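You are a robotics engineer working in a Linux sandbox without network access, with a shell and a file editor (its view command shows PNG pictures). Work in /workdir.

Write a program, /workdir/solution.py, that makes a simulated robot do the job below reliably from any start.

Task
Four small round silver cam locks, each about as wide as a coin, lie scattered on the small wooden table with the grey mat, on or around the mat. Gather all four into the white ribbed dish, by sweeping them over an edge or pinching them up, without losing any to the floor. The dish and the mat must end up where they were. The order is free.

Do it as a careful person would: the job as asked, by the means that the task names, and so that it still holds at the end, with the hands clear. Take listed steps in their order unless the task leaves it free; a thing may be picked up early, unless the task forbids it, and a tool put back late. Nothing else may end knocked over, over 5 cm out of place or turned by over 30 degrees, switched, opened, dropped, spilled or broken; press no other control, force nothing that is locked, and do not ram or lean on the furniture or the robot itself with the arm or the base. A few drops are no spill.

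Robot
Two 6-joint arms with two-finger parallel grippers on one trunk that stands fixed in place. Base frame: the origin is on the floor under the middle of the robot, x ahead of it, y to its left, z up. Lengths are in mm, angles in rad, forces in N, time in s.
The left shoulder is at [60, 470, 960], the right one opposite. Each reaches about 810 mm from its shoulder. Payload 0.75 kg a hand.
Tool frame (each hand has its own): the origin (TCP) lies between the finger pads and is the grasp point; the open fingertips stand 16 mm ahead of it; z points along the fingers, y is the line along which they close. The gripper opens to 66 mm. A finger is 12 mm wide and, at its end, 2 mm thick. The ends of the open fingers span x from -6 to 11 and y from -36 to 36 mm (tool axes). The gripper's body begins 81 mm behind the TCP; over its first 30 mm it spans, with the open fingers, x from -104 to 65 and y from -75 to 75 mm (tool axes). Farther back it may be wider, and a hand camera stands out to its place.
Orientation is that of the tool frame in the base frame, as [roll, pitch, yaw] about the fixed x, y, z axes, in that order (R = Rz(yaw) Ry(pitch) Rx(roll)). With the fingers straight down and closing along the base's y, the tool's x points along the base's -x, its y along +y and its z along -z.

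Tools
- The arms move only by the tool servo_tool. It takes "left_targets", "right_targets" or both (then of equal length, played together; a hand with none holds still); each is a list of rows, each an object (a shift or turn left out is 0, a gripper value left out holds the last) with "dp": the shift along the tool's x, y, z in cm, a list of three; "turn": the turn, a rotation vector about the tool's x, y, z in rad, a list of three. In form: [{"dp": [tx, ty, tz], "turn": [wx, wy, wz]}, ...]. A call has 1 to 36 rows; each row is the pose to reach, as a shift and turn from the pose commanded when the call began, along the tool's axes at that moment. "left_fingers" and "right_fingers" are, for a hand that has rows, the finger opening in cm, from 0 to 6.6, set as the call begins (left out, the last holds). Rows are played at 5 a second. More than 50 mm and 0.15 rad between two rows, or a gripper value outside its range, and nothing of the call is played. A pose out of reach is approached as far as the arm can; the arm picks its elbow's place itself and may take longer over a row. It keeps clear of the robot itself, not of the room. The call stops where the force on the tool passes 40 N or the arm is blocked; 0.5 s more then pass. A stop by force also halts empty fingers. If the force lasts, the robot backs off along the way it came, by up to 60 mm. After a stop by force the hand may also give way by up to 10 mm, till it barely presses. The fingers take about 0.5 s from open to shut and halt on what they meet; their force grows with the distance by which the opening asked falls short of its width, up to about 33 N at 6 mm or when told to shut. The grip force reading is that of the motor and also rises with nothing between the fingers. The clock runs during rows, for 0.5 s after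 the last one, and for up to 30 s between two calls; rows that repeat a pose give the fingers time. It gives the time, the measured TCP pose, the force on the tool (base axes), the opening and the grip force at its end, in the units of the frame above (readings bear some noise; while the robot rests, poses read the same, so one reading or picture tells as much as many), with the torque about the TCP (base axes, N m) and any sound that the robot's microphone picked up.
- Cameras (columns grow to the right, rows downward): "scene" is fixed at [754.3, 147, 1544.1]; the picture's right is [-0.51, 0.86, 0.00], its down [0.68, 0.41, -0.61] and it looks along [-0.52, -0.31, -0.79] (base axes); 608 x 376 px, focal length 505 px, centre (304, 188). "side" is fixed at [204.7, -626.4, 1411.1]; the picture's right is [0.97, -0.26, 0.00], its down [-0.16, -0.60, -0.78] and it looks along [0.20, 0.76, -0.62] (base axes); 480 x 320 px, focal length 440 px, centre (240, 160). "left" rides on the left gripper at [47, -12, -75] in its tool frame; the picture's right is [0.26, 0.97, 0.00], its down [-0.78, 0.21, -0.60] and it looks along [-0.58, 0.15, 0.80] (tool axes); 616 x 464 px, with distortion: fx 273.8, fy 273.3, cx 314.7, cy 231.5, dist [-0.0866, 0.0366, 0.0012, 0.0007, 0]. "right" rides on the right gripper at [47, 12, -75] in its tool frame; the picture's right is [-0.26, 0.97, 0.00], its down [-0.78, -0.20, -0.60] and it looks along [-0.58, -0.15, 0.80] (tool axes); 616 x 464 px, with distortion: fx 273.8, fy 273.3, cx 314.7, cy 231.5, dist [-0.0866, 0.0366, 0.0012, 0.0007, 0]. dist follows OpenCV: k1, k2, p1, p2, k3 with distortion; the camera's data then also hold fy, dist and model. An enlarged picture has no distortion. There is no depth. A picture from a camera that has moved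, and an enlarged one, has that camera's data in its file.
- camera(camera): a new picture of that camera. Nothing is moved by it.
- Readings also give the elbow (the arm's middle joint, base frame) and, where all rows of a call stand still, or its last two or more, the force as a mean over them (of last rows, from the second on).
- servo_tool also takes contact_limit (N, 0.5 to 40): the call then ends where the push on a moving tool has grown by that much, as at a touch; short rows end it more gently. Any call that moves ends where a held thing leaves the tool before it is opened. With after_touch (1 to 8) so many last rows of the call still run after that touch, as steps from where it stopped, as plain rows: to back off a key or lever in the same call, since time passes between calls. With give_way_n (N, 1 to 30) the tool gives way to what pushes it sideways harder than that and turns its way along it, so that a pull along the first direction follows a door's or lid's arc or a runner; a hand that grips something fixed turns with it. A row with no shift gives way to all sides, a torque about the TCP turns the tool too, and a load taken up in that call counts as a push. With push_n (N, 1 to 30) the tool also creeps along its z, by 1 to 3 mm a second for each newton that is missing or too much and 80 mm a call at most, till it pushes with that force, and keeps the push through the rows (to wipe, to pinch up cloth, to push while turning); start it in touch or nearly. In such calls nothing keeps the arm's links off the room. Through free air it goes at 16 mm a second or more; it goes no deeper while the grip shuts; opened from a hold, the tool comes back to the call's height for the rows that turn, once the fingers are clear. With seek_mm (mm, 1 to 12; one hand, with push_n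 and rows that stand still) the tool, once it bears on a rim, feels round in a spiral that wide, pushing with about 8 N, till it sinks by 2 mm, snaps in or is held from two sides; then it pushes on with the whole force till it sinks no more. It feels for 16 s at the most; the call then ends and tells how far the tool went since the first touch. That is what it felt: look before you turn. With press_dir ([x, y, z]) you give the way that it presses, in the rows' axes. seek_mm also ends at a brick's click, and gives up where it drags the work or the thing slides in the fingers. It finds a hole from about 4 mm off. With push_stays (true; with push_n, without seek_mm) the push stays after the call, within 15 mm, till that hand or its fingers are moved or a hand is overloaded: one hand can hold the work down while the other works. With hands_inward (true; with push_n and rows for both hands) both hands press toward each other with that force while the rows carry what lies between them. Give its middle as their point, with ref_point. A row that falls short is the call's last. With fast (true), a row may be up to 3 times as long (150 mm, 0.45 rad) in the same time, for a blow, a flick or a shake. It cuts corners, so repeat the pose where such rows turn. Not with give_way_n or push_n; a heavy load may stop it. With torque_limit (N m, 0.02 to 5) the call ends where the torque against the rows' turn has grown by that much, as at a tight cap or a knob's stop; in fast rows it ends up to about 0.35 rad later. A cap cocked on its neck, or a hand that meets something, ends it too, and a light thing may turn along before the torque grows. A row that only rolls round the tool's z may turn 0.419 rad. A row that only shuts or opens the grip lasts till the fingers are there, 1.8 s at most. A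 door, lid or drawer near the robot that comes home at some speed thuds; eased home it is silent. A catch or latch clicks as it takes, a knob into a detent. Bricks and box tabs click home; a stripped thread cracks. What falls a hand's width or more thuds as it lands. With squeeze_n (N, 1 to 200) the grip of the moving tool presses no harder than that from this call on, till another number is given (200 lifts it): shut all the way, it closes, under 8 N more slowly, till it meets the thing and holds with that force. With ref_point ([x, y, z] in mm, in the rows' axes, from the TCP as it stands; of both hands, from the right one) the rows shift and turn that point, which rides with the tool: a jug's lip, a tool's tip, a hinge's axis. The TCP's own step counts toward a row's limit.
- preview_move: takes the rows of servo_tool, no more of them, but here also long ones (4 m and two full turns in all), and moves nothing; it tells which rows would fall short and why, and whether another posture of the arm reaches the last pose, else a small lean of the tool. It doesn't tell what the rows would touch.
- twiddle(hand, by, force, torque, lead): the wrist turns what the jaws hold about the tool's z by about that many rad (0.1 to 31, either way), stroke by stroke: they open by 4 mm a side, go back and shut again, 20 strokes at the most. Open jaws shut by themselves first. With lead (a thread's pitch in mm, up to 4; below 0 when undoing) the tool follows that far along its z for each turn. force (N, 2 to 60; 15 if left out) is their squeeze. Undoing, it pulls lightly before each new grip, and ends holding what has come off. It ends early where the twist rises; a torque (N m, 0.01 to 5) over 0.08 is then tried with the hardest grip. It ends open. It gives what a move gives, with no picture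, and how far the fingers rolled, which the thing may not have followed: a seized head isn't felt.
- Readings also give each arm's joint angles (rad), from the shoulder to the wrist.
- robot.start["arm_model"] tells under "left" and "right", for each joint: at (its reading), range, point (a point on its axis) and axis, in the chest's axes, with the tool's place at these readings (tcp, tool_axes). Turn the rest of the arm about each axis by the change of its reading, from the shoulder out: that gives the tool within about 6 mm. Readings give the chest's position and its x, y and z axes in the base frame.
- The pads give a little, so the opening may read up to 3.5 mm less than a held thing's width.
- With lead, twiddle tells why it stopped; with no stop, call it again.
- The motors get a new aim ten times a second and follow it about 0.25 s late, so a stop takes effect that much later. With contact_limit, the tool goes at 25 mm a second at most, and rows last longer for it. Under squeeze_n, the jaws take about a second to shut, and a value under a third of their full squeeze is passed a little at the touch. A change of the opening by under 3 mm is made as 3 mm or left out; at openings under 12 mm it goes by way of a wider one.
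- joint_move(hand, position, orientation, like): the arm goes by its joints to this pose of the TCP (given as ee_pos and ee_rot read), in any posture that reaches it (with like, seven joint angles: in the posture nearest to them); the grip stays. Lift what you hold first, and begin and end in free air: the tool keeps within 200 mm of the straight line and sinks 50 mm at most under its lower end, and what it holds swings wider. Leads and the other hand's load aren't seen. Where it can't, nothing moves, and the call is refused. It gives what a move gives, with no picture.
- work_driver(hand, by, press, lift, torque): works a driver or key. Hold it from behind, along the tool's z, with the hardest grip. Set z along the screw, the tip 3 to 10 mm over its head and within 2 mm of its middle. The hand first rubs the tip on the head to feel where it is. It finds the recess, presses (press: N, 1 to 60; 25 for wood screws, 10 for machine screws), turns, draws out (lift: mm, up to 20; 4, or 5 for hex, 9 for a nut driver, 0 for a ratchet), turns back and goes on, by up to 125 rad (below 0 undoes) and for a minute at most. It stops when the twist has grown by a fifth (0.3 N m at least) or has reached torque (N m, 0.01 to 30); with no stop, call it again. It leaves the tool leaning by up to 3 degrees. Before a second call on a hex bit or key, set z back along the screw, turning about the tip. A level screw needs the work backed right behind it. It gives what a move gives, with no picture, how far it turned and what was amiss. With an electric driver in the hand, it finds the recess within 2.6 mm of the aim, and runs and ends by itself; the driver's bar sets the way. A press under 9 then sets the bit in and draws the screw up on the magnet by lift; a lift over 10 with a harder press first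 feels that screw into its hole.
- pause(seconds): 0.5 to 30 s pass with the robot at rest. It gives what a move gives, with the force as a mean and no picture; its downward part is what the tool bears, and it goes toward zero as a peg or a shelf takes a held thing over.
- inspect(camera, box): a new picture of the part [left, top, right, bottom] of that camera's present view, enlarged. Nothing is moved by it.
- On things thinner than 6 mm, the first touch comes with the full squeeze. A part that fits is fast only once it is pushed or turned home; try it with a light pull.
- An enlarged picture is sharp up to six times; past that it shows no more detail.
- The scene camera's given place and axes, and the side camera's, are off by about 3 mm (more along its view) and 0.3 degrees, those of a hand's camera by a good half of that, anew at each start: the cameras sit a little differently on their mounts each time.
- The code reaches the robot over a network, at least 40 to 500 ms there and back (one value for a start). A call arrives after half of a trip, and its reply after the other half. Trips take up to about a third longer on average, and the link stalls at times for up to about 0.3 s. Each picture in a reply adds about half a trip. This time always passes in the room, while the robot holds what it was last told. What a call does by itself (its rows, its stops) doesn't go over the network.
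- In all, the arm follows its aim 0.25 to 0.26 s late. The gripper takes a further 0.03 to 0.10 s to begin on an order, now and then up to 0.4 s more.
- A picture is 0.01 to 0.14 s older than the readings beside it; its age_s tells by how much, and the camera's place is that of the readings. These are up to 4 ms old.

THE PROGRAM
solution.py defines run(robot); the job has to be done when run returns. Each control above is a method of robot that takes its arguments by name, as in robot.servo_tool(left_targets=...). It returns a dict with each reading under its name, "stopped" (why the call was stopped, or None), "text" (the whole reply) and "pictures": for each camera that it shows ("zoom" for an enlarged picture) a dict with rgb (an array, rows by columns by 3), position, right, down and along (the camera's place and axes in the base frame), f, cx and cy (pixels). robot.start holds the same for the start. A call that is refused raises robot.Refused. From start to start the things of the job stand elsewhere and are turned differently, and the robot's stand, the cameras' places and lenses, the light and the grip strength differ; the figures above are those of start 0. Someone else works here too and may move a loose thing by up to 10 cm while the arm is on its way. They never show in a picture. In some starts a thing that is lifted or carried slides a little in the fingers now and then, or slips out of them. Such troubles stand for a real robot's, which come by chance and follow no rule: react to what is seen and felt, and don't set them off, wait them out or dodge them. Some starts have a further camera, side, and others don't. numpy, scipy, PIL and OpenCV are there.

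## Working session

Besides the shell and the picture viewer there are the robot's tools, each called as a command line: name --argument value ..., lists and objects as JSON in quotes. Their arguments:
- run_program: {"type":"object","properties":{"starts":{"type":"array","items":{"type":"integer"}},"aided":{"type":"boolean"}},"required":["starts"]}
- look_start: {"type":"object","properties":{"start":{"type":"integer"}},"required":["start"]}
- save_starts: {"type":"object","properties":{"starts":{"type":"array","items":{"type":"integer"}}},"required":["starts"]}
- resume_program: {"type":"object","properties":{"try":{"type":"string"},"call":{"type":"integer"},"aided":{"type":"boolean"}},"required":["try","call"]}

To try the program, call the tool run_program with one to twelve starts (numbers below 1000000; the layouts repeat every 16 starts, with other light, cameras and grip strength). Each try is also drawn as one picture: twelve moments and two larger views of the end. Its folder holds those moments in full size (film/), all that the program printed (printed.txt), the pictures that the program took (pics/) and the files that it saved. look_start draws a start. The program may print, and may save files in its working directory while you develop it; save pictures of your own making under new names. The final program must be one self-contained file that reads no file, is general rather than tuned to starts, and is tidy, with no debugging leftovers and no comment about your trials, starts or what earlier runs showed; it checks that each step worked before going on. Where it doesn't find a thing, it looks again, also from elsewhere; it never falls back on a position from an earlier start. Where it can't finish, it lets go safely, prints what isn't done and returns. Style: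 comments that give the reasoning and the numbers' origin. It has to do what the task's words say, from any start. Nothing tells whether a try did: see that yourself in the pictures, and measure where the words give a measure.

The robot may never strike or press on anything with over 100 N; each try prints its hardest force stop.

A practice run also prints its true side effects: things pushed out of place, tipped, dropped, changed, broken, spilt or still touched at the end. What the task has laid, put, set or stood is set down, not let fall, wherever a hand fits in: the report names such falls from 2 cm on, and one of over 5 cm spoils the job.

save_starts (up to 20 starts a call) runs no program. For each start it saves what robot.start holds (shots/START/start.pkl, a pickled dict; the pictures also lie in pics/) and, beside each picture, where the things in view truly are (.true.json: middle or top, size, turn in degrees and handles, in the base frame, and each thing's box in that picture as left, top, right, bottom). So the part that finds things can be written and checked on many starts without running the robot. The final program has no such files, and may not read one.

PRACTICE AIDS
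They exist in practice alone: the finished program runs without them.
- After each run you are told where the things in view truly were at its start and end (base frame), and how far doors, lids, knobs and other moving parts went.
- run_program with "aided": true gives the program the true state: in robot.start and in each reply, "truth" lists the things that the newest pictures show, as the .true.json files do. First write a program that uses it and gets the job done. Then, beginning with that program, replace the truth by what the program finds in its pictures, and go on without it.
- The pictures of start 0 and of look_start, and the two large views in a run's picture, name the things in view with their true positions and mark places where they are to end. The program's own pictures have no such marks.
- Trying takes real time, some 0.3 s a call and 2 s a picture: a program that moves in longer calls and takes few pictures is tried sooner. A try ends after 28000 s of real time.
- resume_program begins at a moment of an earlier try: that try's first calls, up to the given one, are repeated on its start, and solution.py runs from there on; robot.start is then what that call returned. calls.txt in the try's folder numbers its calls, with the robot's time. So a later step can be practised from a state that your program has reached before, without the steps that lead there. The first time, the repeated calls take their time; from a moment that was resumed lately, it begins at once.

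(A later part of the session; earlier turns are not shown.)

run_program --starts '[7,12,13,15,0,2,4,6,9,10,11,14]' --aided true

```text
start 7: the program ran to its end; ended at 296 s after 135 calls; force stops 0; side effects: none; picture: runs/011_start7/film.png
truly, at the start (base frame, mm): cam lock middle [610.0, -20.0, 794.0], turned -90.0 degrees; ramekin middle [540.0, -140.0, 803.0], turned 0.0 degrees; cam lock middle [570.0, 40.0, 794.0], turned -90.0 degrees; cam lock middle [520.0, -20.0, 794.0], turned -90.0 degrees; cam lock middle [480.0, 40.0, 794.0], turned -90.0 degrees; heatproof iron mat middle [570.0, 20.0, 784.0], turned -90.0 degrees
truly, at the end (base frame, mm): cam lock middle [545.0, -123.0, 794.0], turned -75.0 degrees; ramekin middle [540.0, -140.0, 803.0], turned 0.0 degrees; cam lock middle [544.0, -154.0, 794.0], turned -126.0 degrees; cam lock middle [559.0, -136.0, 794.0], turned -122.0 degrees; cam lock middle [529.0, -132.0, 794.0], turned -74.0 degrees
truly, parts that move: lift platform slides from 0 (shut) to 500 (open) mm: -0 at the start, -0 to -0 on the way, -0 at the end; cabinet lift crank turns from 0 (shut) to 360 (open) degrees: -0 at the start, -0 to -0 on the way, -0 at the end
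0.9 -2.1] rot 0.7 q4 0.81 F [16.  1. -8.] w 31.6 lead [  1 -55  -4   3   0  -3]
[108] t239.2 r to [606. -27. 817.] miss rtz [1.  2.  1.6] rot 0.5 q4 0.81 F [18.  2. -7.] w 31.6 lead [  0 -53 -16  -2   0   0]
[109] t240.8 r to [606. -27. 817.] miss rtz [-0.2  0.  -0. ] rot 0.3 q4 0.81 F [-15.  -2.   4.] w 31.6 lead [ -2  -6 -15   1   0   2]
[110] t243.1 r to [606. -27. 804.] miss rtz [0.  0.1 0.8] rot 0.2 q4 0.80 F [-19.  -1.   6.] w 31.6 lead [ -1  -6 -12  -8  -8   8]
   # lock 1.01 [614.2 -22.8 791.9] [-0.2  1.3  0.4] [-0.   0.1  1. ]
   # miss [-0.2 -1.2  0.3]
[113] t251.7 r to [ 546. -132.  863.] miss rtz [-0.4 -1.   1. ] rot 0.2 q4 1.06 F [15. -0. -6.] w 13.6 lead [ -1 -51  -5   3   1  -3]
      truth [(530.0, -132.0, 794.0, 0), (544.0, -154.0, 794.0, 0), (546.0, -127.0, 852.0, 28), (559.0, -136.0, 794.0, 0)]
   # rim 0.71 [ 541.8 -142.4  820.9] 14.32 [-2.4  0.4  0. ] 15.00
[115] t254.2 r to [ 546. -130.  854.] miss rtz [-1.  -1.8 -1.8] rot 0.4 q4 1.06 F [ 6. -2.  4.] w 13.6 lead [ 3 -8 -5  5 -5 -2]
[116] t255.9 r to [ 546. -130.  854.] miss rtz [-0.5  0.  -0.2] rot 0.2 q4 1.07 F [ 8. -1. -7.] w 13.6 lead [  4 -51  -8  -1  -2   4]
[117] t258.5 r to [ 546. -130.  828.] miss rtz [0.5 0.3 2.9] rot 0.4 q4 1.09 F [ 3. -1.  6.] w 13.6 lead [ 3 -3 -3 -1 -6  3]
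[118] t260.8 r to [ 546. -130.  816.] miss rtz [ 0.3  1.5 -0.8] rot 0.1 q4 1.10 F [-1.  1.  5.] w 13.6 lead [ 0 -6 -4  3 -2 -5]
   # release [  3.4  17.4 -21.4] 5.90
[120] t265.9 r to [ 546. -129.  873.] miss rtz [1.4 0.5 0.2] rot 0.3 q4 1.03 F [-1.  0. -8.] w 19.6 lead [ -2 -56  -9   2   0   2]
[121] t270.3 r to [ 250. -235. 1050.] miss rtz [-1.4  0.6 10.1] rot 1.8 q4 1.91 F [14. -0.  4.] w 19.6 lead [  4 -25   3  -3   0   2]
   # dish 0.92 [ 541.9 -143.9  821.2]
   # inside 0.96 [(([  4., -13., -30.]), (1.0))]
[126] t280.2 r to [ 518. -143.  925.] miss rtz [0.7 0.9 1.1] rot 0.3 q4 1.05 F [-25.   1.  -4.] w 66.0 lead [ -3  -3 -16   1   4  -1]
      truth [(529.0, -132.0, 794.0, 0), (544.0, -154.0, 794.0, 0), (545.0, -123.0, 794.0, 0), (559.0, -136.0, 794.0, 0)]
   # inside 1.00 [(([ 18.,   5., -30.]), (1.0)), (([-12.,   8., -29.]), (0.96)), (([  4.,  18., -28.]), (0.95)), (([  3., -12., -31.]), (0.97))]
[128] t287.9 r to [ 250. -235. 1050.] miss rtz [-1.3 -1.1  9.6] rot 1.8 q4 1.91 F [12. -1.  3.] w 66.0 lead [  7 -26   2   0   1  12]
   # locks []
4 of 4 cam locks are in the dish.
LEADS left [[-2, -50, -14, -4, -8, -4], [2, -5, 3, 4, 4, 4]]
LEADS right [[-1, -52, -17, 1, -5, 1], [3, -5, -4, 0, 1, 0]]

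start 12: the program ran to its end; ended at 285 s after 157 calls; force stops 0; side effects: none; picture: runs/011_start12/film.png
truly, at the start (base frame, mm): cam lock middle [590.0, 21.0, 794.0], turned -90.0 degrees; ramekin middle [520.0, -99.0, 803.0], turned 0.0 degrees; cam lock middle [550.0, 81.0, 794.0], turned -90.0 degrees; cam lock middle [500.0, 21.0, 794.0], turned -90.0 degrees; cam lock middle [460.0, 81.0, 794.0], turned -90.0 degrees; heatproof iron mat middle [550.0, 61.0, 784.0], turned -90.0 degrees; lift platform middle [579.0, -9.0, 760.0], slid to -0.0 (shut 0.0, open 500.0)
truly, at the end (base frame, mm): cam lock middle [506.0, -89.0, 794.0], turned -32.0 degrees; ramekin middle [520.0, -99.0, 803.0], turned 0.0 degrees; cam lock middle [511.0, -103.0, 794.0], turned -118.0 degrees; cam lock middle [536.0, -111.0, 794.0], turned -126.0 degrees; cam lock middle [538.0, -85.0, 794.0], turned -80.0 degrees; heatproof iron mat middle [550.0, 61.0, 784.0], turned -90.0 degrees
truly, parts that move: lift platform slides from 0 (shut) to 500 (open) mm: -0 at the start, -0 to -0 on the way, -0 at the end; cabinet lift crank turns from 0 (shut) to 360 (open) degrees: -0 at the start, -0 to -0 on the way, -0 at the end
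32.5 lead [  2  -7 -16  -7  -1   3]
   # lock 1.02 [591.8  26.3 796. ] [-0.9  5.9  3.5] [0. 0. 1.]
[127] t232.9 r to [582.  22. 834.] miss rtz [-0.1  0.1 -0.6] rot 0.3 q4 0.88 F [-22.  -2.   7.] w 32.5 lead [  0  -6 -21   1   2  -3]
   # lock 1.02 [589.5  26.8 796. ] [-2.3  0.5 -0. ] [-0.  0.  1.]
[129] t235.0 r to [579.  22. 821.] miss rtz [-1.5 -0.9 -1.6] rot 0.3 q4 0.88 F [6. 1. 5.] w 32.5 lead [ 3 -5 -6 -5 -2  2]
[130] t236.8 r to [579.  22. 808.] miss rtz [ 0.  -0.1 -0.3] rot 0.3 q4 0.87 F [-19.  -3.   6.] w 32.5 lead [  2  -9 -11 -12 -10  13]
   # lock 0.84 [588.3  27.2 796.3] [-1.3  0.4  0.3] [-0.  0.  1.]
   # miss [ 1.  -1.  -0.6]
[133] t246.6 r to [516. -90. 863.] miss rtz [0.5 1.  0.6] rot 0.3 q4 1.10 F [-23.   3.   1.] w 13.8 lead [ -3  -3 -22   2   8  -5]
      truth [(511.0, -102.0, 794.0, 0), (515.0, -87.0, 852.0, 26), (528.0, -84.0, 794.0, 0), (536.0, -111.0, 794.0, 0)]
   # rim 0.68 [519.3 -97.  820.6] 15.35 [-1.  -2.1  0. ] 25.00
[135] t248.6 r to [512. -86. 853.] miss rtz [ 0.1 -0.2 -1.2] rot 0.5 q4 1.11 F [ 1. -1.  5.] w 13.8 lead [ 2 -9  3  7 -7  0]
[136] t251.0 r to [512. -86. 826.] miss rtz [-0.3  0.5 -2.7] rot 0.3 q4 1.14 F [ 6. -1.  4.] w 13.8 lead [  1 -10  -2   8   1  -6]
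[137] t252.8 r to [512. -86. 814.] miss rtz [-0.5  0.5 -0.3] rot 0.3 q4 1.14 F [-2.  1.  5.] w 13.8 lead [ -2 -10   0   8  -6  -7]
   # release [ -8.8  16.1 -21. ] 6.54
[139] t257.8 r to [512. -86. 875.] miss rtz [ 0.9 -1.   2.7] rot 0.5 q4 1.08 F [-0.  1. -8.] w 19.7 lead [ -2 -47 -17   2   6   1]
[140] t261.8 r to [ 250. -235. 1050.] miss rtz [-3.4  0.6  8. ] rot 1.8 q4 1.92 F [12. -2.  3.] w 19.7 lead [ -4 -19  -6   3   8  -3]
   # dish 0.95 [ 522.8 -101.   822.3]
   # inside 0.93 [(([-14.,  11., -30.]), (0.75)), (([ -9.,  -3., -30.]), (0.79)), (([ 16., -11., -30.]), (0.99))]
[145] t270.0 r to [ 498. -103.  926.] miss rtz [1.1 0.8 4.1] rot 0.5 q4 0.96 F [-16.   1.  -1.] w 66.0 lead [-1 -7 -9  0 -2 -5]
      truth [(506.0, -89.0, 794.0, 0), (511.0, -103.0, 794.0, 0), (536.0, -111.0, 794.0, 0), (538.0, -85.0, 794.0, 0)]
   # inside 1.00 [(([-14.,  11., -28.]), (1.03)), (([ -9.,  -3., -30.]), (0.99)), (([ 15., -10., -32.]), (1.06)), (([ 17.,  15., -30.]), (1.06))]
[147] t276.6 r to [ 250. -235. 1050.] miss rtz [-3.7  2.4  9.7] rot 1.5 q4 1.91 F [9. 0. 1.] w 66.0 lead [ -3 -20   1   3  -2  -2]
   # locks []
4 of 4 cam locks are in the dish.
LEADS left [[-2, -50, -14, -4, -8, -4], [2, -5, 3, 4, 4, 4]]
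LEADS right [[-2, -50, -20, -4, -1, -4], [2, -9, -1, 7, 5, 1]]

start 13: the program ran to its end; ended at 190 s after 112 calls; force stops 0; side effects: none; picture: runs/011_start13/film.png
truly, at the start (base frame, mm): cam lock middle [590.0, 24.0, 794.0], turned -90.0 degrees; ramekin middle [520.0, -96.0, 803.0], turned 0.0 degrees; cam lock middle [550.0, 84.0, 794.0], turned -90.0 degrees; cam lock middle [500.0, 24.0, 794.0], turned -90.0 degrees; cam lock middle [460.0, 84.0, 794.0], turned -90.0 degrees; heatproof iron mat middle [550.0, 64.0, 784.0], turned -90.0 degrees; lift platform middle [579.0, -6.0, 760.0], slid to -0.0 (shut 0.0, open 500.0)
truly, at the end (base frame, mm): cam lock middle [510.0, -87.0, 796.0], turned -43.0 degrees; ramekin middle [520.0, -96.0, 803.0], turned 0.0 degrees; cam lock middle [512.0, -107.0, 794.0], turned -93.0 degrees; cam lock middle [528.0, -79.0, 794.0], turned -71.0 degrees; cam lock middle [538.0, -105.0, 794.0], turned -132.0 degrees; heatproof iron mat middle [550.0, 64.0, 784.0], turned -90.0 degrees
truly, parts that move: lift platform slides from 0 (shut) to 500 (open) mm: -0 at the start, -0 to -0 on the way, -0 at the end; cabinet lift crank turns from 0 (shut) to 360 (open) degrees: -0 at the start, -0 to -0 on the way, -0 at the end
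  8.,  17., -30.]), (1.02)), (([ 19.,  -9., -30.]), (0.78))]
   # locks [(([593.,  25., 790.]), (0.94))]
   # chosen right [592.6  25.2 790.1] 49.00
[84] t147.2 r to [555.   9. 869.] miss rtz [ 0.8  0.9 -3.3] rot 0.3 q4 1.03 F [-17.  -4.   4.] w 31.6 lead [  0 -13  -6 -10  -3   8]
      truth [(512.0, -107.0, 794.0, 0), (528.0, -79.0, 794.0, 0), (538.0, -105.0, 794.0, 0), (590.0, 24.0, 794.0, 0)]
   # lock 1.05 [589.2  13.8 792.5] [ -3.5 -11.4   2.3] [-0. -0.  1.]
[86] t150.1 r to [548.   5. 869.] miss rtz [ 0.8  0.1 -1. ] rot 0.4 q4 1.03 F [-23.  -5.   3.] w 31.6 lead [  3 -11  -8 -12   5   9]
[87] t152.3 r to [578.  11. 830.] miss rtz [-2.2 -0.6 -1.7] rot 0.5 q4 0.82 F [-30.  -5.   6.] w 31.6 lead [ -3  -6 -18  -3  -1   1]
   # lock 1.06 [589.9  12.7 790.8] [ 0.8 -1.1 -1.7] [ 0. -0.  1.]
[89] t154.3 r to [579.  10. 816.] miss rtz [-0.1 -0.6  0.8] rot 0.4 q4 0.81 F [-27.  -3.   7.] w 31.6 lead [ -2  -8 -10 -20  -9  13]
[90] t156.3 r to [579.  10. 803.] miss rtz [ 0.4 -1.4  0.7] rot 0.3 q4 0.80 F [-22.  -4.   7.] w 31.6 lead [ -2 -10  -7 -11 -10  12]
   # lock 0.85 [590.6  11.5 791.3] [ 0.7 -1.2  0.6] [ 0. -0.  1.]
   # miss [0.6 0.3 0.1]
[93] t166.9 r to [518. -93. 863.] miss rtz [-0.1 -1.6 -0.3] rot 0.1 q4 1.02 F [-27.   2.  -0.] w 13.4 lead [  1  -8 -13  -2   1   1]
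      truth [(512.0, -107.0, 794.0, 0), (520.0, -92.0, 841.0, 41), (528.0, -79.0, 794.0, 0), (538.0, -105.0, 794.0, 0)]
   # rim 0.65 [519.9 -99.2 829.2] 12.45 [4.1 0.4 0. ] 15.00
[95] t168.8 r to [515. -96. 852.] miss rtz [-0.  -1.5  0.3] rot 0.4 q4 1.07 F [29. -2. -3.] w 13.4 lead [  3 -49  -4   2   1  -1]
[96] t170.8 r to [515. -96. 834.] miss rtz [-0.1 -0.2 -0.2] rot 0.4 q4 1.09 F [-0. -2.  5.] w 13.4 lead [ 0 -7 -4  9  1 -8]
[97] t172.6 r to [515. -96. 822.] miss rtz [0.  1.8 0.9] rot 0.4 q4 1.09 F [ 5. -0.  6.] w 13.4 lead [-2 -7 -1  0 -4  0]
   # release [ -5.2   5.4 -21.9] 4.78
[99] t176.8 r to [514. -95. 872.] miss rtz [-0.1 -2.8 -1.8] rot 0.7 q4 1.04 F [-3.  0. -9.] w 20.4 lead [ -1 -53 -11  -3   1   2]
[100] t180.8 r to [ 250. -235. 1050.] miss rtz [ 0.5 -3.   8.2] rot 2.0 q4 1.91 F [14. -1.  5.] w 20.4 lead [  5 -30   2  -4   7   8]
   # dish 0.93 [522.8 -96.  821.3]
   # inside 0.97 [(([ -8., -11., -30.]), (1.0)), (([  9.,  17., -30.]), (0.99)), (([ 19.,  -9., -30.]), (0.77)), (([-11.,  10., -30.]), (0.72))]
   # locks []
4 of 4 cam locks are in the dish.
LEADS left [[-2, -50, -14, -4, -8, -4], [2, -5, 3, 4, 4, 4]]
LEADS right [[-1, -50, -12, -16, 0, -5], [3, -7, -3, 5, 1, 11]]

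start 15: the program ran to its end; ended at 199 s after 107 calls; force stops 0; side effects: none; picture: runs/011_start15/film.png
truly, at the start (base frame, mm): cam lock middle [640.0, 112.0, 794.0], turned -90.0 degrees; ramekin middle [570.0, -8.0, 803.0], turned 0.0 degrees; cam lock middle [600.0, 172.0, 794.0], turned -90.0 degrees; cam lock middle [550.0, 112.0, 794.0], turned -90.0 degrees; cam lock middle [510.0, 172.0, 794.0], turned -90.0 degrees; heatproof iron mat middle [600.0, 152.0, 784.0], turned -90.0 degrees; lift platform middle [629.0, 82.0, 760.0], slid to -0.0 (shut 0.0, open 500.0)
truly, at the end (base frame, mm): cam lock middle [582.0, -23.0, 794.0], turned -81.0 degrees; ramekin middle [570.0, -8.0, 803.0], turned 0.0 degrees; cam lock middle [587.0, -6.0, 794.0], turned -98.0 degrees; cam lock middle [544.0, 3.0, 794.0], turned 108.0 degrees; cam lock middle [571.0, -7.0, 794.0], turned -104.0 degrees; heatproof iron mat middle [600.0, 151.0, 784.0], turned -90.0 degrees
truly, parts that move: lift platform slides from 0 (shut) to 500 (open) mm: -0 at the start, -0 to -0 on the way, -0 at the end; cabinet lift crank turns from 0 (shut) to 360 (open) degrees: -0 at the start, -0 to -0 on the way, -0 at the end
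 [-0.6  0.5  0.8] rot 0.2 q4 1.77 F [-11.  -0.   3.] w 31.6 lead [ -3  -5 -15   0  -5  -2]
      truth [(510.0, 171.0, 794.0, 0), (544.0, 3.0, 794.0, 0), (582.0, -23.0, 794.0, 0), (587.0, -6.0, 794.0, 0)]
   # lock 0.95 [513.2 164.5 798.5] [ 6.9 -9.7  7.9] [0. 0. 1.]
[80] t156.1 l to [509. 167. 838.] miss rtz [0.1 0.7 1.8] rot 0.3 q4 1.66 F [-16.   1.   3.] w 31.6 lead [  4  -2 -16  -4  -4   1]
   # lock 0.92 [513.  166.5 797.1] [-0.2  1.9 -1.4] [-0. -0.  1.]
[82] t158.8 l to [509. 169. 823.] miss rtz [ 0.  -1.4  0.2] rot 0.3 q4 1.67 F [4. 1. 5.] w 31.6 lead [  4  -3  -3 -13   0  11]
[83] t161.0 l to [509. 169. 810.] miss rtz [ 0.1 -0.9  1.7] rot 0.2 q4 1.67 F [-5.  1.  9.] w 31.6 lead [ 2  0 -2  3 -5 -5]
   # lock 1.00 [510.6 167.9 798.4] [-2.4  1.4  1.2] [-0.  0.  1.]
   # miss [ 2.9 -0.7  0.4]
[85] t163.6 l to [507. 170. 824.] miss rtz [1.9 0.7 4.3] rot 0.7 q4 1.68 F [17. -1. -7.] w 31.6 lead [ -1 -42  -2  -1   7   2]
[86] t165.2 l to [507. 170. 824.] miss rtz [-1.2  0.6 -1.1] rot 0.3 q4 1.68 F [1. 1. 4.] w 31.6 lead [ 3 -3 -5 -2  4  3]
[87] t167.3 l to [507. 170. 811.] miss rtz [-0.9  0.8  0.6] rot 0.3 q4 1.69 F [-3.  0.  8.] w 31.6 lead [ 4 -1 -3  4 -9 -1]
   # lock 0.94 [510.6 167.6 798.7] [-0.  -0.3  0.4] [-0.  0.  1.]
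   # miss [-1.1  1.   0.3]
[90] t176.1 l to [561.  -0. 858.] miss rtz [-1.6 -0.7 -4. ] rot 0.7 q4 0.96 F [-28.   0.   2.] w 13.8 lead [  2  -8 -14   1  -4  -3]
      truth [(544.0, 3.0, 794.0, 0), (565.0, -2.0, 834.0, 12), (582.0, -23.0, 794.0, 0), (587.0, -6.0, 794.0, 0)]
   # rim 0.66 [569.1 -12.3 831.2] 31.31 [-1.9 -2.4  0. ] 40.00
[92] t178.3 l to [563.  -7. 848.] miss rtz [-1.9  0.1 -3.3] rot 0.3 q4 0.94 F [-26.   1.   4.] w 13.8 lead [  3  -5 -27  -6   4   5]
[93] t180.3 l to [563.  -7. 836.] miss rtz [-0.1 -0.2 -1. ] rot 0.4 q4 0.92 F [-26.   2.   4.] w 13.8 lead [  2 -10 -13  -8 -10   6]
   # release [-0.3 -0.  -8.2] 20.09
[95] t184.7 l to [565.  -7. 873.] miss rtz [ 2.  -0.6 -2.9] rot 0.3 q4 0.87 F [-3.  0. -9.] w 19.7 lead [  0 -61   2   5 -13  -4]
[96] t189.7 l to [ 250.  235. 1050.] miss rtz [-0.2 -1.3  6.6] rot 1.6 q4 1.91 F [14.  1.  4.] w 19.7 lead [ -2 -25  -1   1   7  -5]
   # dish 0.95 [567.3  -6.3 822. ]
   # inside 0.92 [(([ 13., -15., -30.]), (0.77)), (([ 18.,   3., -30.]), (0.63)), (([  1.,   1., -30.]), (0.73)), (([-26.,  11., -30.]), (0.71))]
   # locks []
4 of 4 cam locks are in the dish.
LEADS left [[-2, -45, -22, -5, 2, -1], [3, -5, -2, 0, 0, 4]]
LEADS right [[-2, -50, -14, -4, -8, -4], [2, -5, 3, 4, 4, 4]]

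start 0: the program ran to its end; ended at 196 s after 112 calls; force stops 0; side effects: none; picture: runs/011_start0/film.png
truly, at the start (base frame, mm): cam lock middle [548.0, -70.0, 794.0], turned -90.0 degrees; ramekin middle [478.0, -190.0, 803.0], turned 0.0 degrees; cam lock middle [508.0, -10.0, 794.0], turned -90.0 degrees; cam lock middle [458.0, -70.0, 794.0], turned -90.0 degrees; cam lock middle [418.0, -10.0, 794.0], turned -90.0 degrees; heatproof iron mat middle [508.0, -30.0, 784.0], turned -90.0 degrees; lift platform middle [537.0, -100.0, 760.0], slid to -0.0 (shut 0.0, open 500.0)
truly, at the end (base frame, mm): cam lock middle [484.0, -201.0, 794.0], turned -101.0 degrees; ramekin middle [478.0, -190.0, 803.0], turned 0.0 degrees; cam lock middle [461.0, -204.0, 794.0], turned -103.0 degrees; cam lock middle [467.0, -180.0, 794.0], turned -127.0 degrees; cam lock middle [494.0, -180.0, 794.0], turned -101.0 degrees; heatproof iron mat middle [509.0, -30.0, 784.0], turned -90.0 degrees; lift platform middle [537.0, -100.0, 760.0], slid to -0.0 (shut 0.0, open 500.0)
truly, parts that move: lift platform slides from 0 (shut) to 500 (open) mm: -0 at the start, -0 to -0 on the way, -0 at the end; cabinet lift crank turns from 0 (shut) to 360 (open) degrees: -0 at the start, -0 to -0 on the way, -0 at the end
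), (0.76)), (([-11.,  10., -30.]), (0.9))]
   # locks [(([506., -11., 790.]), (0.75))]
   # chosen right [506.1 -11.1 789.9] 22.00
[83] t151.3 r to [494. -24. 870.] miss rtz [ 2.5 -0.9  2.7] rot 0.2 q4 0.99 F [-27.   0.  -1.] w 32.4 lead [ -3 -10  -4   0  -8   3]
      truth [(467.0, -180.0, 794.0, 0), (484.0, -201.0, 794.0, 0), (494.0, -180.0, 794.0, 0), (508.0, -10.0, 794.0, 0)]
   # lock 0.83 [509.1  -0.2 793.7] [ 2.9 10.9  3.8] [ 0.  -0.1  1. ]
[85] t154.7 r to [507.  -3. 833.] miss rtz [-2.3  0.2 -0.8] rot 0.7 q4 0.95 F [-26.   1.   4.] w 32.4 lead [  3  -3 -23   1  -1  -2]
   # lock 0.95 [506.6  -5.5 799.3] [-2.5 -5.3  5.6] [ 0.  -0.1  1. ]
[87] t156.9 r to [504.  -8. 825.] miss rtz [-0.  -0.9 -2. ] rot 0.5 q4 0.99 F [27.  1. -6.] w 32.4 lead [ -1 -55   5  -2  -6   1]
[88] t158.8 r to [504.  -8. 812.] miss rtz [ 0.3 -1.5 -0.5] rot 0.3 q4 0.99 F [4. 1. 7.] w 32.2 lead [  5 -10  13   0 -14   2]
   # lock 0.91 [505.8  -6.9 800. ] [-0.7 -1.3  0.6] [-0.  -0.1  1. ]
   # miss [ 1.8 -1.2 -1.2]
[91] t168.0 r to [ 469. -198.  857.] miss rtz [1.  0.3 2.4] rot 0.6 q4 1.29 F [22.  0. -4.] w 13.6 lead [ -3 -45  -1  -2   4   0]
      truth [(467.0, -180.0, 794.0, 0), (469.0, -204.0, 847.0, 29), (484.0, -201.0, 794.0, 0), (494.0, -180.0, 794.0, 0)]
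   # rim 0.54 [ 475.5 -185.1  825.7] 15.71 [ 2.4 -0.5  0. ] -5.00
[93] t170.2 r to [ 467. -191.  850.] miss rtz [1.6 0.1 0.4] rot 0.6 q4 1.28 F [-20.  -0.   2.] w 13.6 lead [  3  -3 -19   4   5   5]
[94] t172.6 r to [ 467. -191.  830.] miss rtz [-1.4  1.6 -2.7] rot 0.5 q4 1.30 F [-1. -0.  5.] w 13.6 lead [-1 -9  0  5 -2  1]
[95] t174.1 r to [ 467. -191.  830.] miss rtz [-1.1 -0.  -2.1] rot 0.4 q4 1.30 F [16.  1. -5.] w 13.6 lead [ -1 -52   0   0  -3   3]
[96] t176.0 r to [ 467. -191.  818.] miss rtz [-1.1  0.   0.3] rot 0.1 q4 1.32 F [ 2. -0.  4.] w 13.6 lead [ 2 -2 -8  0  2  2]
   # release [-12.9  -8.6 -19. ] 8.35
[98] t180.7 r to [ 466. -192.  872.] miss rtz [1.7 0.5 2.4] rot 0.6 q4 1.26 F [-1. -0. -9.] w 19.6 lead [  1 -46 -17  -1   6  -1]
[99] t184.4 r to [ 250. -235. 1050.] miss rtz [-1.8  0.2  7.8] rot 1.6 q4 1.91 F [14. -2.  5.] w 19.6 lead [  2 -25   1  -1   4   3]
   # dish 0.96 [ 477.5 -191.8  820.9]
   # inside 0.96 [(([-16., -14., -30.]), (0.96)), (([  6., -11., -30.]), (0.96)), (([ 17.,  10., -30.]), (0.77)), (([-11.,  10., -30.]), (0.9))]
   # locks []
4 of 4 cam locks are in the dish.
LEADS left [[-2, -50, -14, -4, -8, -4], [2, -5, 3, 4, 4, 4]]
LEADS right [[-2, -50, -19, -2, -2, 2], [3, -7, 0, 2, 1, 2]]

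start 2: the program ran to its end; ended at 171 s after 108 calls; force stops 0; side effects: none; picture: runs/011_start2/film.png
truly, at the start (base frame, mm): cam lock middle [540.0, -66.0, 794.0], turned -90.0 degrees; ramekin middle [470.0, -186.0, 803.0], turned 0.0 degrees; cam lock middle [500.0, -6.0, 794.0], turned -90.0 degrees; cam lock middle [450.0, -66.0, 794.0], turned -90.0 degrees; cam lock middle [410.0, -6.0, 794.0], turned -90.0 degrees; heatproof iron mat middle [500.0, -26.0, 784.0], turned -90.0 degrees; lift platform middle [529.0, -96.0, 760.0], slid to -0.0 (shut 0.0, open 500.0)
truly, at the end (base frame, mm): cam lock middle [462.0, -173.0, 794.0], turned -69.0 degrees; ramekin middle [470.0, -185.0, 803.0], turned 0.0 degrees; cam lock middle [481.0, -202.0, 794.0], turned -130.0 degrees; cam lock middle [465.0, -194.0, 794.0], turned -67.0 degrees; cam lock middle [484.0, -171.0, 794.0], turned -100.0 degrees; heatproof iron mat middle [502.0, -24.0, 784.0], turned -91.0 degrees; lift platform middle [529.0, -96.0, 760.0], slid to -0.0 (shut 0.0, open 500.0)
truly, parts that move: lift platform slides from 0 (shut) to 500 (open) mm: -0 at the start, -0 to -0 on the way, -0 at the end; cabinet lift crank turns from 0 (shut) to 360 (open) degrees: -0 at the start, -0 to -0 on the way, -0 at the end
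 -9.] w 19.5 lead [ 11 -26 -21  -8   5  13]
   # dish 0.99 [ 474.1 -185.2  824.7]
   # inside 0.90 [(([ 14.,   6., -30.]), (1.01)), (([ -5.,  -9., -30.]), (0.76)), (([ -8.,  12., -30.]), (0.93))]
   # locks [(([508.,  -4., 794.]), (0.91))]
   # chosen right [507.6  -4.4 793.9] 25.00
[82] t136.1 r to [493. -19. 874.] miss rtz [-2.6 -1.3 -1.3] rot 0.6 q4 1.07 F [-25.  -0.   1.] w 31.5 lead [ -1  -1 -22   2  -3   2]
      truth [(462.0, -173.0, 794.0, 0), (465.0, -194.0, 794.0, 0), (484.0, -178.0, 794.0, 0), (503.0, -4.0, 794.0, 0)]
   # lock 0.95 [505.5 -17.3 785.5] [ -2.1 -12.9  -8.4] [0. 0. 1.]
[84] t139.5 r to [504. -19. 824.] miss rtz [ 0.4  0.1 -1.1] rot 0.2 q4 0.98 F [-29.  -0.   2.] w 31.5 lead [ -3  -4 -20   6   4  -1]
   # lock 0.92 [507.3 -15.4 788.5] [1.8 1.9 2.9] [-0. -0.  1.]
[86] t141.2 r to [505. -17. 814.] miss rtz [-0.2  0.2 -0.5] rot 0.3 q4 0.96 F [-26.   0.   3.] w 31.5 lead [ -3  -7 -13  10  -5  -7]
[87] t143.2 r to [505. -17. 801.] miss rtz [-0.3  1.1  1.3] rot 0.2 q4 0.97 F [7. 1. 5.] w 31.5 lead [-3 -2 -4  5 -4 -1]
   # lock 0.91 [507.1 -15.3 789.1] [-0.2  0.1  0.7] [0.  0.1 1. ]
   # miss [-0.1  0.9  0.6]
[90] t151.6 r to [ 483. -195.  862.] miss rtz [0.2 0.6 1.7] rot 0.3 q4 1.55 F [20.  4. -5.] w 13.4 lead [ -2 -42  -2  -4   2   4]
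      truth [(462.0, -173.0, 794.0, 0), (465.0, -194.0, 794.0, 0), (482.0, -183.0, 854.0, 9), (484.0, -178.0, 794.0, 0)]
   # rim 0.51 [ 474.6 -199.3  821.8] 14.05 [-2.4  2.2  0. ] 20.00
[92] t153.7 r to [ 484. -209.  854.] miss rtz [0.5 0.8 1.1] rot 0.2 q4 1.59 F [20.  3. -5.] w 13.4 lead [ -3 -44   3  -8  -8   5]
[93] t156.1 r to [ 484. -209.  827.] miss rtz [0.5 0.4 1.5] rot 0.6 q4 1.62 F [4. 3. 5.] w 13.4 lead [-1 -1 -2 -8  1  1]
[94] t158.1 r to [ 484. -209.  815.] miss rtz [ 0.4 -1.4 -0.3] rot 0.2 q4 1.62 F [-1. -0.  5.] w 13.4 lead [-1 -4 -1 -2 -2 -1]
   # release [ 13.1 -13.  -20.1] 8.41
[96] t162.6 r to [ 485. -210.  876.] miss rtz [0.5 0.6 0.8] rot 0.2 q4 1.57 F [ -2.  -0. -10.] w 20.6 lead [  0 -45 -11   3  -3  -4]
[97] t166.2 r to [ 250. -235. 1050.] miss rtz [-0.7  0.7  5.1] rot 1.2 q4 1.91 F [ 3. -1. -7.] w 20.6 lead [  1 -27 -16   4   6  -6]
   # dish 0.99 [ 474.1 -185.2  824.7]
   # inside 0.91 [(([ -5.,  -9., -30.]), (0.73)), (([ 14.,  14., -30.]), (0.93)), (([ -8.,  12., -30.]), (0.93)), (([ 11., -17., -30.]), (0.62))]
   # locks []
4 of 4 cam locks are in the dish.
LEADS left [[-2, -50, -14, -4, -8, -4], [2, -5, 3, 4, 4, 4]]
LEADS right [[-2, -44, -16, -7, -2, -6], [2, -3, -1, 8, 2, 2]]

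start 4: the program ran to its end; ended at 190 s after 114 calls; force stops 0; side effects: none; picture: runs/011_start4/film.png
truly, at the start (base frame, mm): cam lock middle [559.0, -70.0, 794.0], turned -90.0 degrees; ramekin middle [489.0, -190.0, 803.0], turned 0.0 degrees; cam lock middle [519.0, -10.0, 794.0], turned -90.0 degrees; cam lock middle [469.0, -70.0, 794.0], turned -90.0 degrees; cam lock middle [429.0, -10.0, 794.0], turned -90.0 degrees; heatproof iron mat middle [519.0, -30.0, 784.0], turned -90.0 degrees; lift platform middle [548.0, -100.0, 760.0], slid to -0.0 (shut 0.0, open 500.0)
truly, at the end (base frame, mm): cam lock middle [510.0, -202.0, 794.0], turned -127.0 degrees; ramekin middle [489.0, -190.0, 803.0], turned 0.0 degrees; cam lock middle [478.0, -208.0, 794.0], turned -79.0 degrees; cam lock middle [483.0, -188.0, 794.0], turned -101.0 degrees; cam lock middle [503.0, -181.0, 794.0], turned -103.0 degrees; heatproof iron mat middle [522.0, -32.0, 784.0], turned -89.0 degrees; lift platform middle [548.0, -100.0, 760.0], slid to -0.0 (shut 0.0, open 500.0)
truly, parts that move: lift platform slides from 0 (shut) to 500 (open) mm: -0 at the start, -0 to -0 on the way, -0 at the end; cabinet lift crank turns from 0 (shut) to 360 (open) degrees: -0 at the start, -0 to -0 on the way, -0 at the end
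 [ -2  -3 -24   0   1  -1]
   # lock 0.84 [522.6 -20.2 791.5] [ 2.1 -6.4  2.2] [ 0. -0.  1.]
[86] t145.4 r to [520. -23. 831.] miss rtz [ 1.5  0.6 -0.4] rot 0.5 q4 0.97 F [-26.  -0.   2.] w 31.9 lead [ -4 -10 -12   4  -9   1]
   # lock 0.96 [524.  -21.1 793.1] [ 1.4 -1.   1.5] [0. 0. 1.]
[88] t147.4 r to [521. -24. 819.] miss rtz [-0.7  0.2 -1.9] rot 0.1 q4 1.00 F [9. 0. 5.] w 31.9 lead [-4 -7 -4  6  0 -2]
[89] t149.2 r to [521. -24. 806.] miss rtz [-0.3 -0.   0.2] rot 0.2 q4 1.00 F [-24.   1.   3.] w 31.9 lead [ -2  -6 -18  -1  -3   2]
   # lock 0.89 [524.7 -21.6 793.4] [ 0.7 -0.5  0.3] [ 0. -0.  1.]
   # miss [-0.5  0.8 -0.1]
[92] t157.4 r to [ 483. -201.  859.] miss rtz [ 0.5 -0.8 -1.8] rot 0.4 q4 1.12 F [25.  1. -4.] w 13.4 lead [  0 -49   2  -6   3   0]
      truth [(482.0, -200.0, 841.0, 36), (483.0, -188.0, 794.0, 0), (503.0, -181.0, 794.0, 0), (510.0, -202.0, 794.0, 0)]
   # rim 0.65 [ 488.  -195.6  825.8] 15.62 [1.6 0.  0. ] -10.00
[94] t159.3 r to [ 482. -204.  847.] miss rtz [1.  1.3 2.5] rot 0.3 q4 1.16 F [26.  1. -2.] w 13.4 lead [  0 -46   5  -8  -6   0]
[95] t161.6 r to [ 482. -204.  829.] miss rtz [-1.  -0.3 -2.3] rot 0.2 q4 1.18 F [-13.  -0.   2.] w 13.4 lead [ 0 -9 -1 -4 -1  1]
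[96] t163.4 r to [ 482. -204.  817.] miss rtz [-0.3 -0.3  0.6] rot 0.2 q4 1.19 F [-2. -0.  5.] w 13.4 lead [ 1 -9  3 -4 -8  1]
   # release [ -8.1 -12.5 -21.3] 5.46
[98] t168.3 r to [ 482. -204.  871.] miss rtz [0.3 1.  0.3] rot 0.6 q4 1.13 F [-1.  0. -8.] w 20.4 lead [  1 -42 -23  -1  13  -4]
[99] t171.9 r to [ 250. -235. 1050.] miss rtz [-1.  -0.9  7.1] rot 1.4 q4 1.91 F [14. -1.  4.] w 20.4 lead [  2 -28   5   0   3   4]
   # dish 1.00 [ 488.9 -192.1  820.3]
   # inside 0.97 [(([-11., -19., -30.]), (0.88)), (([ 15.,   9., -30.]), (0.9)), (([ -6.,   1., -30.]), (0.84))]
[104] t180.4 r to [ 463. -192.  924.] miss rtz [-0.1  0.8  1.7] rot 0.5 q4 1.50 F [-17.   1.  -1.] w 65.8 lead [ -2  -4 -18   0  -1  -5]
      truth [(478.0, -208.0, 794.0, 0), (483.0, -188.0, 794.0, 0), (503.0, -181.0, 794.0, 0), (510.0, -202.0, 794.0, 0)]
   # inside 1.00 [(([-13., -17., -31.]), (1.0)), (([ 20., -11., -31.]), (1.0)), (([ -7.,   3., -30.]), (0.82)), (([ 13.,  10., -29.]), (0.94))]
[106] t187.0 r to [ 250. -235. 1050.] miss rtz [-3.1  0.7  7. ] rot 1.2 q4 1.91 F [14. -1.  6.] w 65.8 lead [  2 -22   0   1   0   5]
   # locks []
4 of 4 cam locks are in the dish.
LEADS left [[-2, -50, -14, -4, -8, -4], [2, -5, 3, 4, 4, 4]]
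LEADS right [[-2, -47, -16, -5, -3, 0], [2, -8, 1, 5, 3, 1]]

start 6: the program ran to its end; ended at 232 s after 135 calls; force stops 0; side effects: none; picture: runs/011_start6/film.png
truly, at the start (base frame, mm): cam lock middle [578.0, -20.0, 794.0], turned -90.0 degrees; ramekin middle [508.0, -140.0, 803.0], turned 0.0 degrees; cam lock middle [538.0, 40.0, 794.0], turned -90.0 degrees; cam lock middle [488.0, -20.0, 794.0], turned -90.0 degrees; cam lock middle [448.0, 40.0, 794.0], turned -90.0 degrees; heatproof iron mat middle [538.0, 20.0, 784.0], turned -90.0 degrees; lift platform middle [567.0, -50.0, 760.0], slid to -0.0 (shut 0.0, open 500.0)
truly, at the end (base frame, mm): cam lock middle [497.0, -151.0, 794.0], turned -77.0 degrees; ramekin middle [512.0, -144.0, 803.0], turned -3.0 degrees; cam lock middle [499.0, -132.0, 794.0], turned -125.0 degrees; cam lock middle [521.0, -126.0, 794.0], turned -84.0 degrees; cam lock middle [521.0, -150.0, 794.0], turned -136.0 degrees; heatproof iron mat middle [538.0, 20.0, 784.0], turned -90.0 degrees
truly, parts that move: lift platform slides from 0 (shut) to 500 (open) mm: -0 at the start, -0 to -0 on the way, -0 at the end; cabinet lift crank turns from 0 (shut) to 360 (open) degrees: -0 at the start, -0 to -0 on the way, -0 at the end
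98 F [2. 0. 4.] w 31.7 lead [  3 -10   3  -7 -10   3]
[108] t192.5 r to [567.  -9. 806.] miss rtz [0.7 1.1 2. ] rot 0.1 q4 0.98 F [ 4. -0.  6.] w 31.7 lead [  2  -7   4 -12 -12  10]
   # lock 0.97 [575.7   0.5 791.7] [ 2.1  5.6 -1.7] [-0.1  0.1  1. ]
   # miss [-4.2 -2.4  3.7]
[110] t194.8 r to [569.  -4. 818.] miss rtz [0.7 0.4 0.6] rot 0.4 q4 0.93 F [-27.  -1.   3.] w 31.7 lead [  3 -11 -12   3  -2  -2]
[111] t196.8 r to [569.  -4. 805.] miss rtz [ 1.4 -0.4  3.8] rot 0.6 q4 0.94 F [ 5. -1.  6.] w 31.7 lead [ 3 -4 -4  0  1 -1]
[112] t198.5 r to [569.  -4. 802.] miss rtz [1.7 0.7 6.6] rot 0.4 q4 0.93 F [-14.  -2.   6.] w 31.7 lead [  2  -2 -10   3  -3  -3]
   # lock 1.01 [571.1  -2.2 794.2] [-4.6 -2.7  2.5] [-0.1  0.1  1. ]
   # miss [6.8 0.9 1.3]
[114] t200.7 r to [564.  -6. 820.] miss rtz [-1.8 -0.5 -3.6] rot 0.3 q4 0.99 F [28.  1. -7.] w 31.7 lead [  4 -49 -11  -7   7   5]
[115] t202.6 r to [564.  -6. 807.] miss rtz [-0.2  0.1  2.5] rot 0.2 q4 0.98 F [-22.  -2.   6.] w 31.7 lead [  2  -5 -16  -3 -12  -1]
   # lock 1.03 [570.9  -1.5 794. ] [-0.2  0.7 -0.2] [-0.1  0.1  1. ]
   # miss [-0.4 -0.6  2.7]
[118] t211.3 r to [ 506. -154.  866.] miss rtz [0.2 0.4 3.1] rot 0.5 q4 1.01 F [-25.   1.  -3.] w 13.3 lead [ -3  -3 -17   0   5  -5]
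      truth [(499.0, -158.0, 855.0, 39), (499.0, -132.0, 794.0, 0), (521.0, -150.0, 794.0, 0), (521.0, -126.0, 794.0, 0)]
   # rim 0.55 [ 511.9 -139.6  819.2] 10.51 [-5.6 -5.3  0. ] 0.00
[120] t213.4 r to [ 507. -146.  859.] miss rtz [-1.1 -1.2 -0.2] rot 0.2 q4 0.98 F [-23.  -0.  -1.] w 13.3 lead [  4  -3 -23  -3   6   4]
[121] t216.1 r to [ 507. -146.  824.] miss rtz [ 0.7  0.7 -2.8] rot 0.2 q4 1.02 F [ 8. -0.  4.] w 13.3 lead [ 1 -9 -7  7  1 -1]
[122] t218.0 r to [ 507. -146.  812.] miss rtz [-0.1  0.8 -0.3] rot 0.3 q4 1.02 F [-11.   0.   3.] w 13.3 lead [ -3 -10  -2   2  -8  -4]
   # release [ -8.7  -7.4 -25.2] 1.63
[124] t222.7 r to [ 507. -145.  874.] miss rtz [1.1 0.3 1.5] rot 0.3 q4 0.93 F [-2.  0. -8.] w 20.3 lead [ -2 -50 -13   0   2  -1]
[125] t226.6 r to [ 250. -235. 1050.] miss rtz [-1.9  1.2  8.2] rot 1.9 q4 1.91 F [11. -2.  3.] w 20.3 lead [ -1 -20  -9  -2  12   1]
   # dish 0.96 [ 511.2 -148.2  823.3]
   # inside 0.94 [(([-15.,  -8., -30.]), (0.81)), (([-12.,  11., -30.]), (0.8)), (([ 10.,  -7., -30.]), (0.63)), (([  9.,  17., -30.]), (0.81))]
   # locks []
4 of 4 cam locks are in the dish.
LEADS left [[-2, -50, -14, -4, -8, -4], [2, -5, 3, 4, 4, 4]]
LEADS right [[-3, -49, -20, -4, -2, -6], [4, -7, -7, 6, 6, 4]]

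start 9: the program ran to its end; ended at 184 s after 116 calls; force stops 0; side effects: none; picture: runs/011_start9/film.png
truly, at the start (base frame, mm): cam lock middle [540.0, -75.0, 794.0], turned -90.0 degrees; ramekin middle [470.0, -195.0, 803.0], turned 0.0 degrees; cam lock middle [500.0, -15.0, 794.0], turned -90.0 degrees; cam lock middle [450.0, -75.0, 794.0], turned -90.0 degrees; cam lock middle [410.0, -15.0, 794.0], turned -90.0 degrees; heatproof iron mat middle [500.0, -35.0, 784.0], turned -90.0 degrees; lift platform middle [529.0, -105.0, 760.0], slid to -0.0 (shut 0.0, open 500.0)
truly, at the end (base frame, mm): cam lock middle [481.0, -203.0, 794.0], turned -124.0 degrees; ramekin middle [469.0, -193.0, 803.0], turned 0.0 degrees; cam lock middle [465.0, -186.0, 794.0], turned -75.0 degrees; cam lock middle [461.0, -207.0, 794.0], turned -75.0 degrees; cam lock middle [481.0, -180.0, 794.0], turned -110.0 degrees; heatproof iron mat middle [501.0, -35.0, 784.0], turned -90.0 degrees; lift platform middle [529.0, -105.0, 760.0], slid to -0.0 (shut 0.0, open 500.0)
truly, parts that move: lift platform slides from 0 (shut) to 500 (open) mm: -0 at the start, -0 to -0 on the way, -0 at the end; cabinet lift crank turns from 0 (shut) to 360 (open) degrees: -0 at the start, -0 to -0 on the way, -0 at the end
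] 22.00
[88] t144.7 r to [488. -33. 865.] miss rtz [-1.8  1.  -2.5] rot 0.5 q4 1.11 F [-22.   0.   2.] w 31.6 lead [ -4  -6 -17  -1  -1  -1]
      truth [(461.0, -203.0, 794.0, 0), (481.0, -203.0, 794.0, 0), (482.0, -180.0, 794.0, 0), (501.0, -15.0, 794.0, 0)]
   # lock 0.92 [499.  -20.8 793.9] [-1.5 -0.3  8.6] [ 0. -0.  1.]
[90] t147.8 r to [498. -22. 833.] miss rtz [-0.4 -0.3  0.2] rot 0.5 q4 0.95 F [-25.  -0.   1.] w 31.6 lead [ -4   1 -29   5  13  -6]
   # lock 0.99 [500.1 -20.8 794.5] [1.1 0.1 0.6] [ 0.1 -0.   1. ]
[92] t150.0 r to [499. -22. 820.] miss rtz [3.3 0.5 1.1] rot 0.7 q4 0.93 F [-26.   1.   2.] w 31.6 lead [ -4  -7 -11   6  -1  -1]
[93] t151.4 r to [499. -22. 820.] miss rtz [-3.  -0.2 -5.1] rot 0.7 q4 0.95 F [30.  1. -6.] w 31.6 lead [ -3 -50  -9   3   7   4]
[94] t153.0 r to [499. -22. 820.] miss rtz [-0.3 -0.8  1.2] rot 0.5 q4 0.93 F [14.  0. -5.] w 31.6 lead [ -2 -52  -5  -3  -9  -2]
[95] t155.1 r to [499. -22. 807.] miss rtz [ 0.5 -1.3  0.7] rot 0.1 q4 0.94 F [ 7. -1.  7.] w 31.6 lead [ 2 -7  2 -2 -9  0]
   # lock 0.96 [501.3 -21.4 795.2] [ 1.2 -0.6  0.7] [ 0.1 -0.   1. ]
   # miss [ 0.1 -0.  -0. ]
[98] t163.4 r to [ 467. -189.  854.] miss rtz [ 1.1 -0.8  3.7] rot 0.2 q4 1.37 F [15.  0. -6.] w 13.7 lead [  0 -49   3  -5  -3   0]
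      truth [(461.0, -203.0, 794.0, 0), (468.0, -187.0, 844.0, 20), (481.0, -203.0, 794.0, 0), (482.0, -180.0, 794.0, 0)]
   # rim 0.74 [ 466.5 -197.7  825.7] 13.28 [1.1 1.1 0. ] 0.00
[100] t165.4 r to [ 464. -188.  847.] miss rtz [ 0.1 -1.1  0. ] rot 0.3 q4 1.39 F [ 3. -0.  5.] w 13.7 lead [ 1 -4 -2  2  1 -4]
[101] t167.4 r to [ 464. -188.  830.] miss rtz [-0.3  1.2  0.1] rot 0.4 q4 1.40 F [-1.  1.  5.] w 13.7 lead [ -1  -8   5   0 -10  -2]
[102] t169.5 r to [ 464. -188.  818.] miss rtz [ 0.2  0.2 -0.1] rot 0.2 q4 1.42 F [4. 1. 5.] w 13.7 lead [-3 -7  2  1 -5 -1]
   # release [ -4.    8.3 -20.8] 6.99
[104] t173.7 r to [ 463. -188.  867.] miss rtz [-0.2 -0.5 -0. ] rot 0.2 q4 1.37 F [ 1.  0. -7.] w 19.5 lead [ -1 -47 -14   1   6   0]
[105] t177.4 r to [ 250. -235. 1050.] miss rtz [-3.4 -0.2  6.2] rot 1.3 q4 1.92 F [12. -2.  1.] w 19.5 lead [  2 -22  -4  -2   3   4]
   # dish 0.99 [ 469.7 -199.6  815.5]
   # inside 0.94 [(([ 12.,  14., -30.]), (0.72)), (([ 12.,  -9., -30.]), (0.85)), (([ -8., -13., -30.]), (0.86)), (([ -4.,   7., -30.]), (0.77))]
   # locks []
4 of 4 cam locks are in the dish.
LEADS left [[-2, -50, -14, -4, -8, -4], [2, -5, 3, 4, 4, 4]]
LEADS right [[-1, -49, -9, 0, -6, -2], [1, -6, 2, 1, 1, -2]]

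start 10: the program ran to its end; ended at 279 s after 132 calls; force stops 0; side effects: none; picture: runs/011_start10/film.png
truly, at the start (base frame, mm): cam lock middle [583.0, -20.0, 794.0], turned -90.0 degrees; ramekin middle [513.0, -140.0, 803.0], turned 0.0 degrees; cam lock middle [543.0, 40.0, 794.0], turned -90.0 degrees; cam lock middle [493.0, -20.0, 794.0], turned -90.0 degrees; cam lock middle [453.0, 40.0, 794.0], turned -90.0 degrees; heatproof iron mat middle [543.0, 20.0, 784.0], turned -90.0 degrees; lift platform middle [572.0, -50.0, 760.0], slid to -0.0 (shut 0.0, open 500.0)
truly, at the end (base frame, mm): cam lock middle [531.0, -144.0, 794.0], turned -81.0 degrees; ramekin middle [513.0, -140.0, 803.0], turned 0.0 degrees; cam lock middle [500.0, -140.0, 794.0], turned -96.0 degrees; cam lock middle [519.0, -159.0, 794.0], turned -127.0 degrees; cam lock middle [523.0, -126.0, 794.0], turned -63.0 degrees; heatproof iron mat middle [545.0, 19.0, 784.0], turned -90.0 degrees
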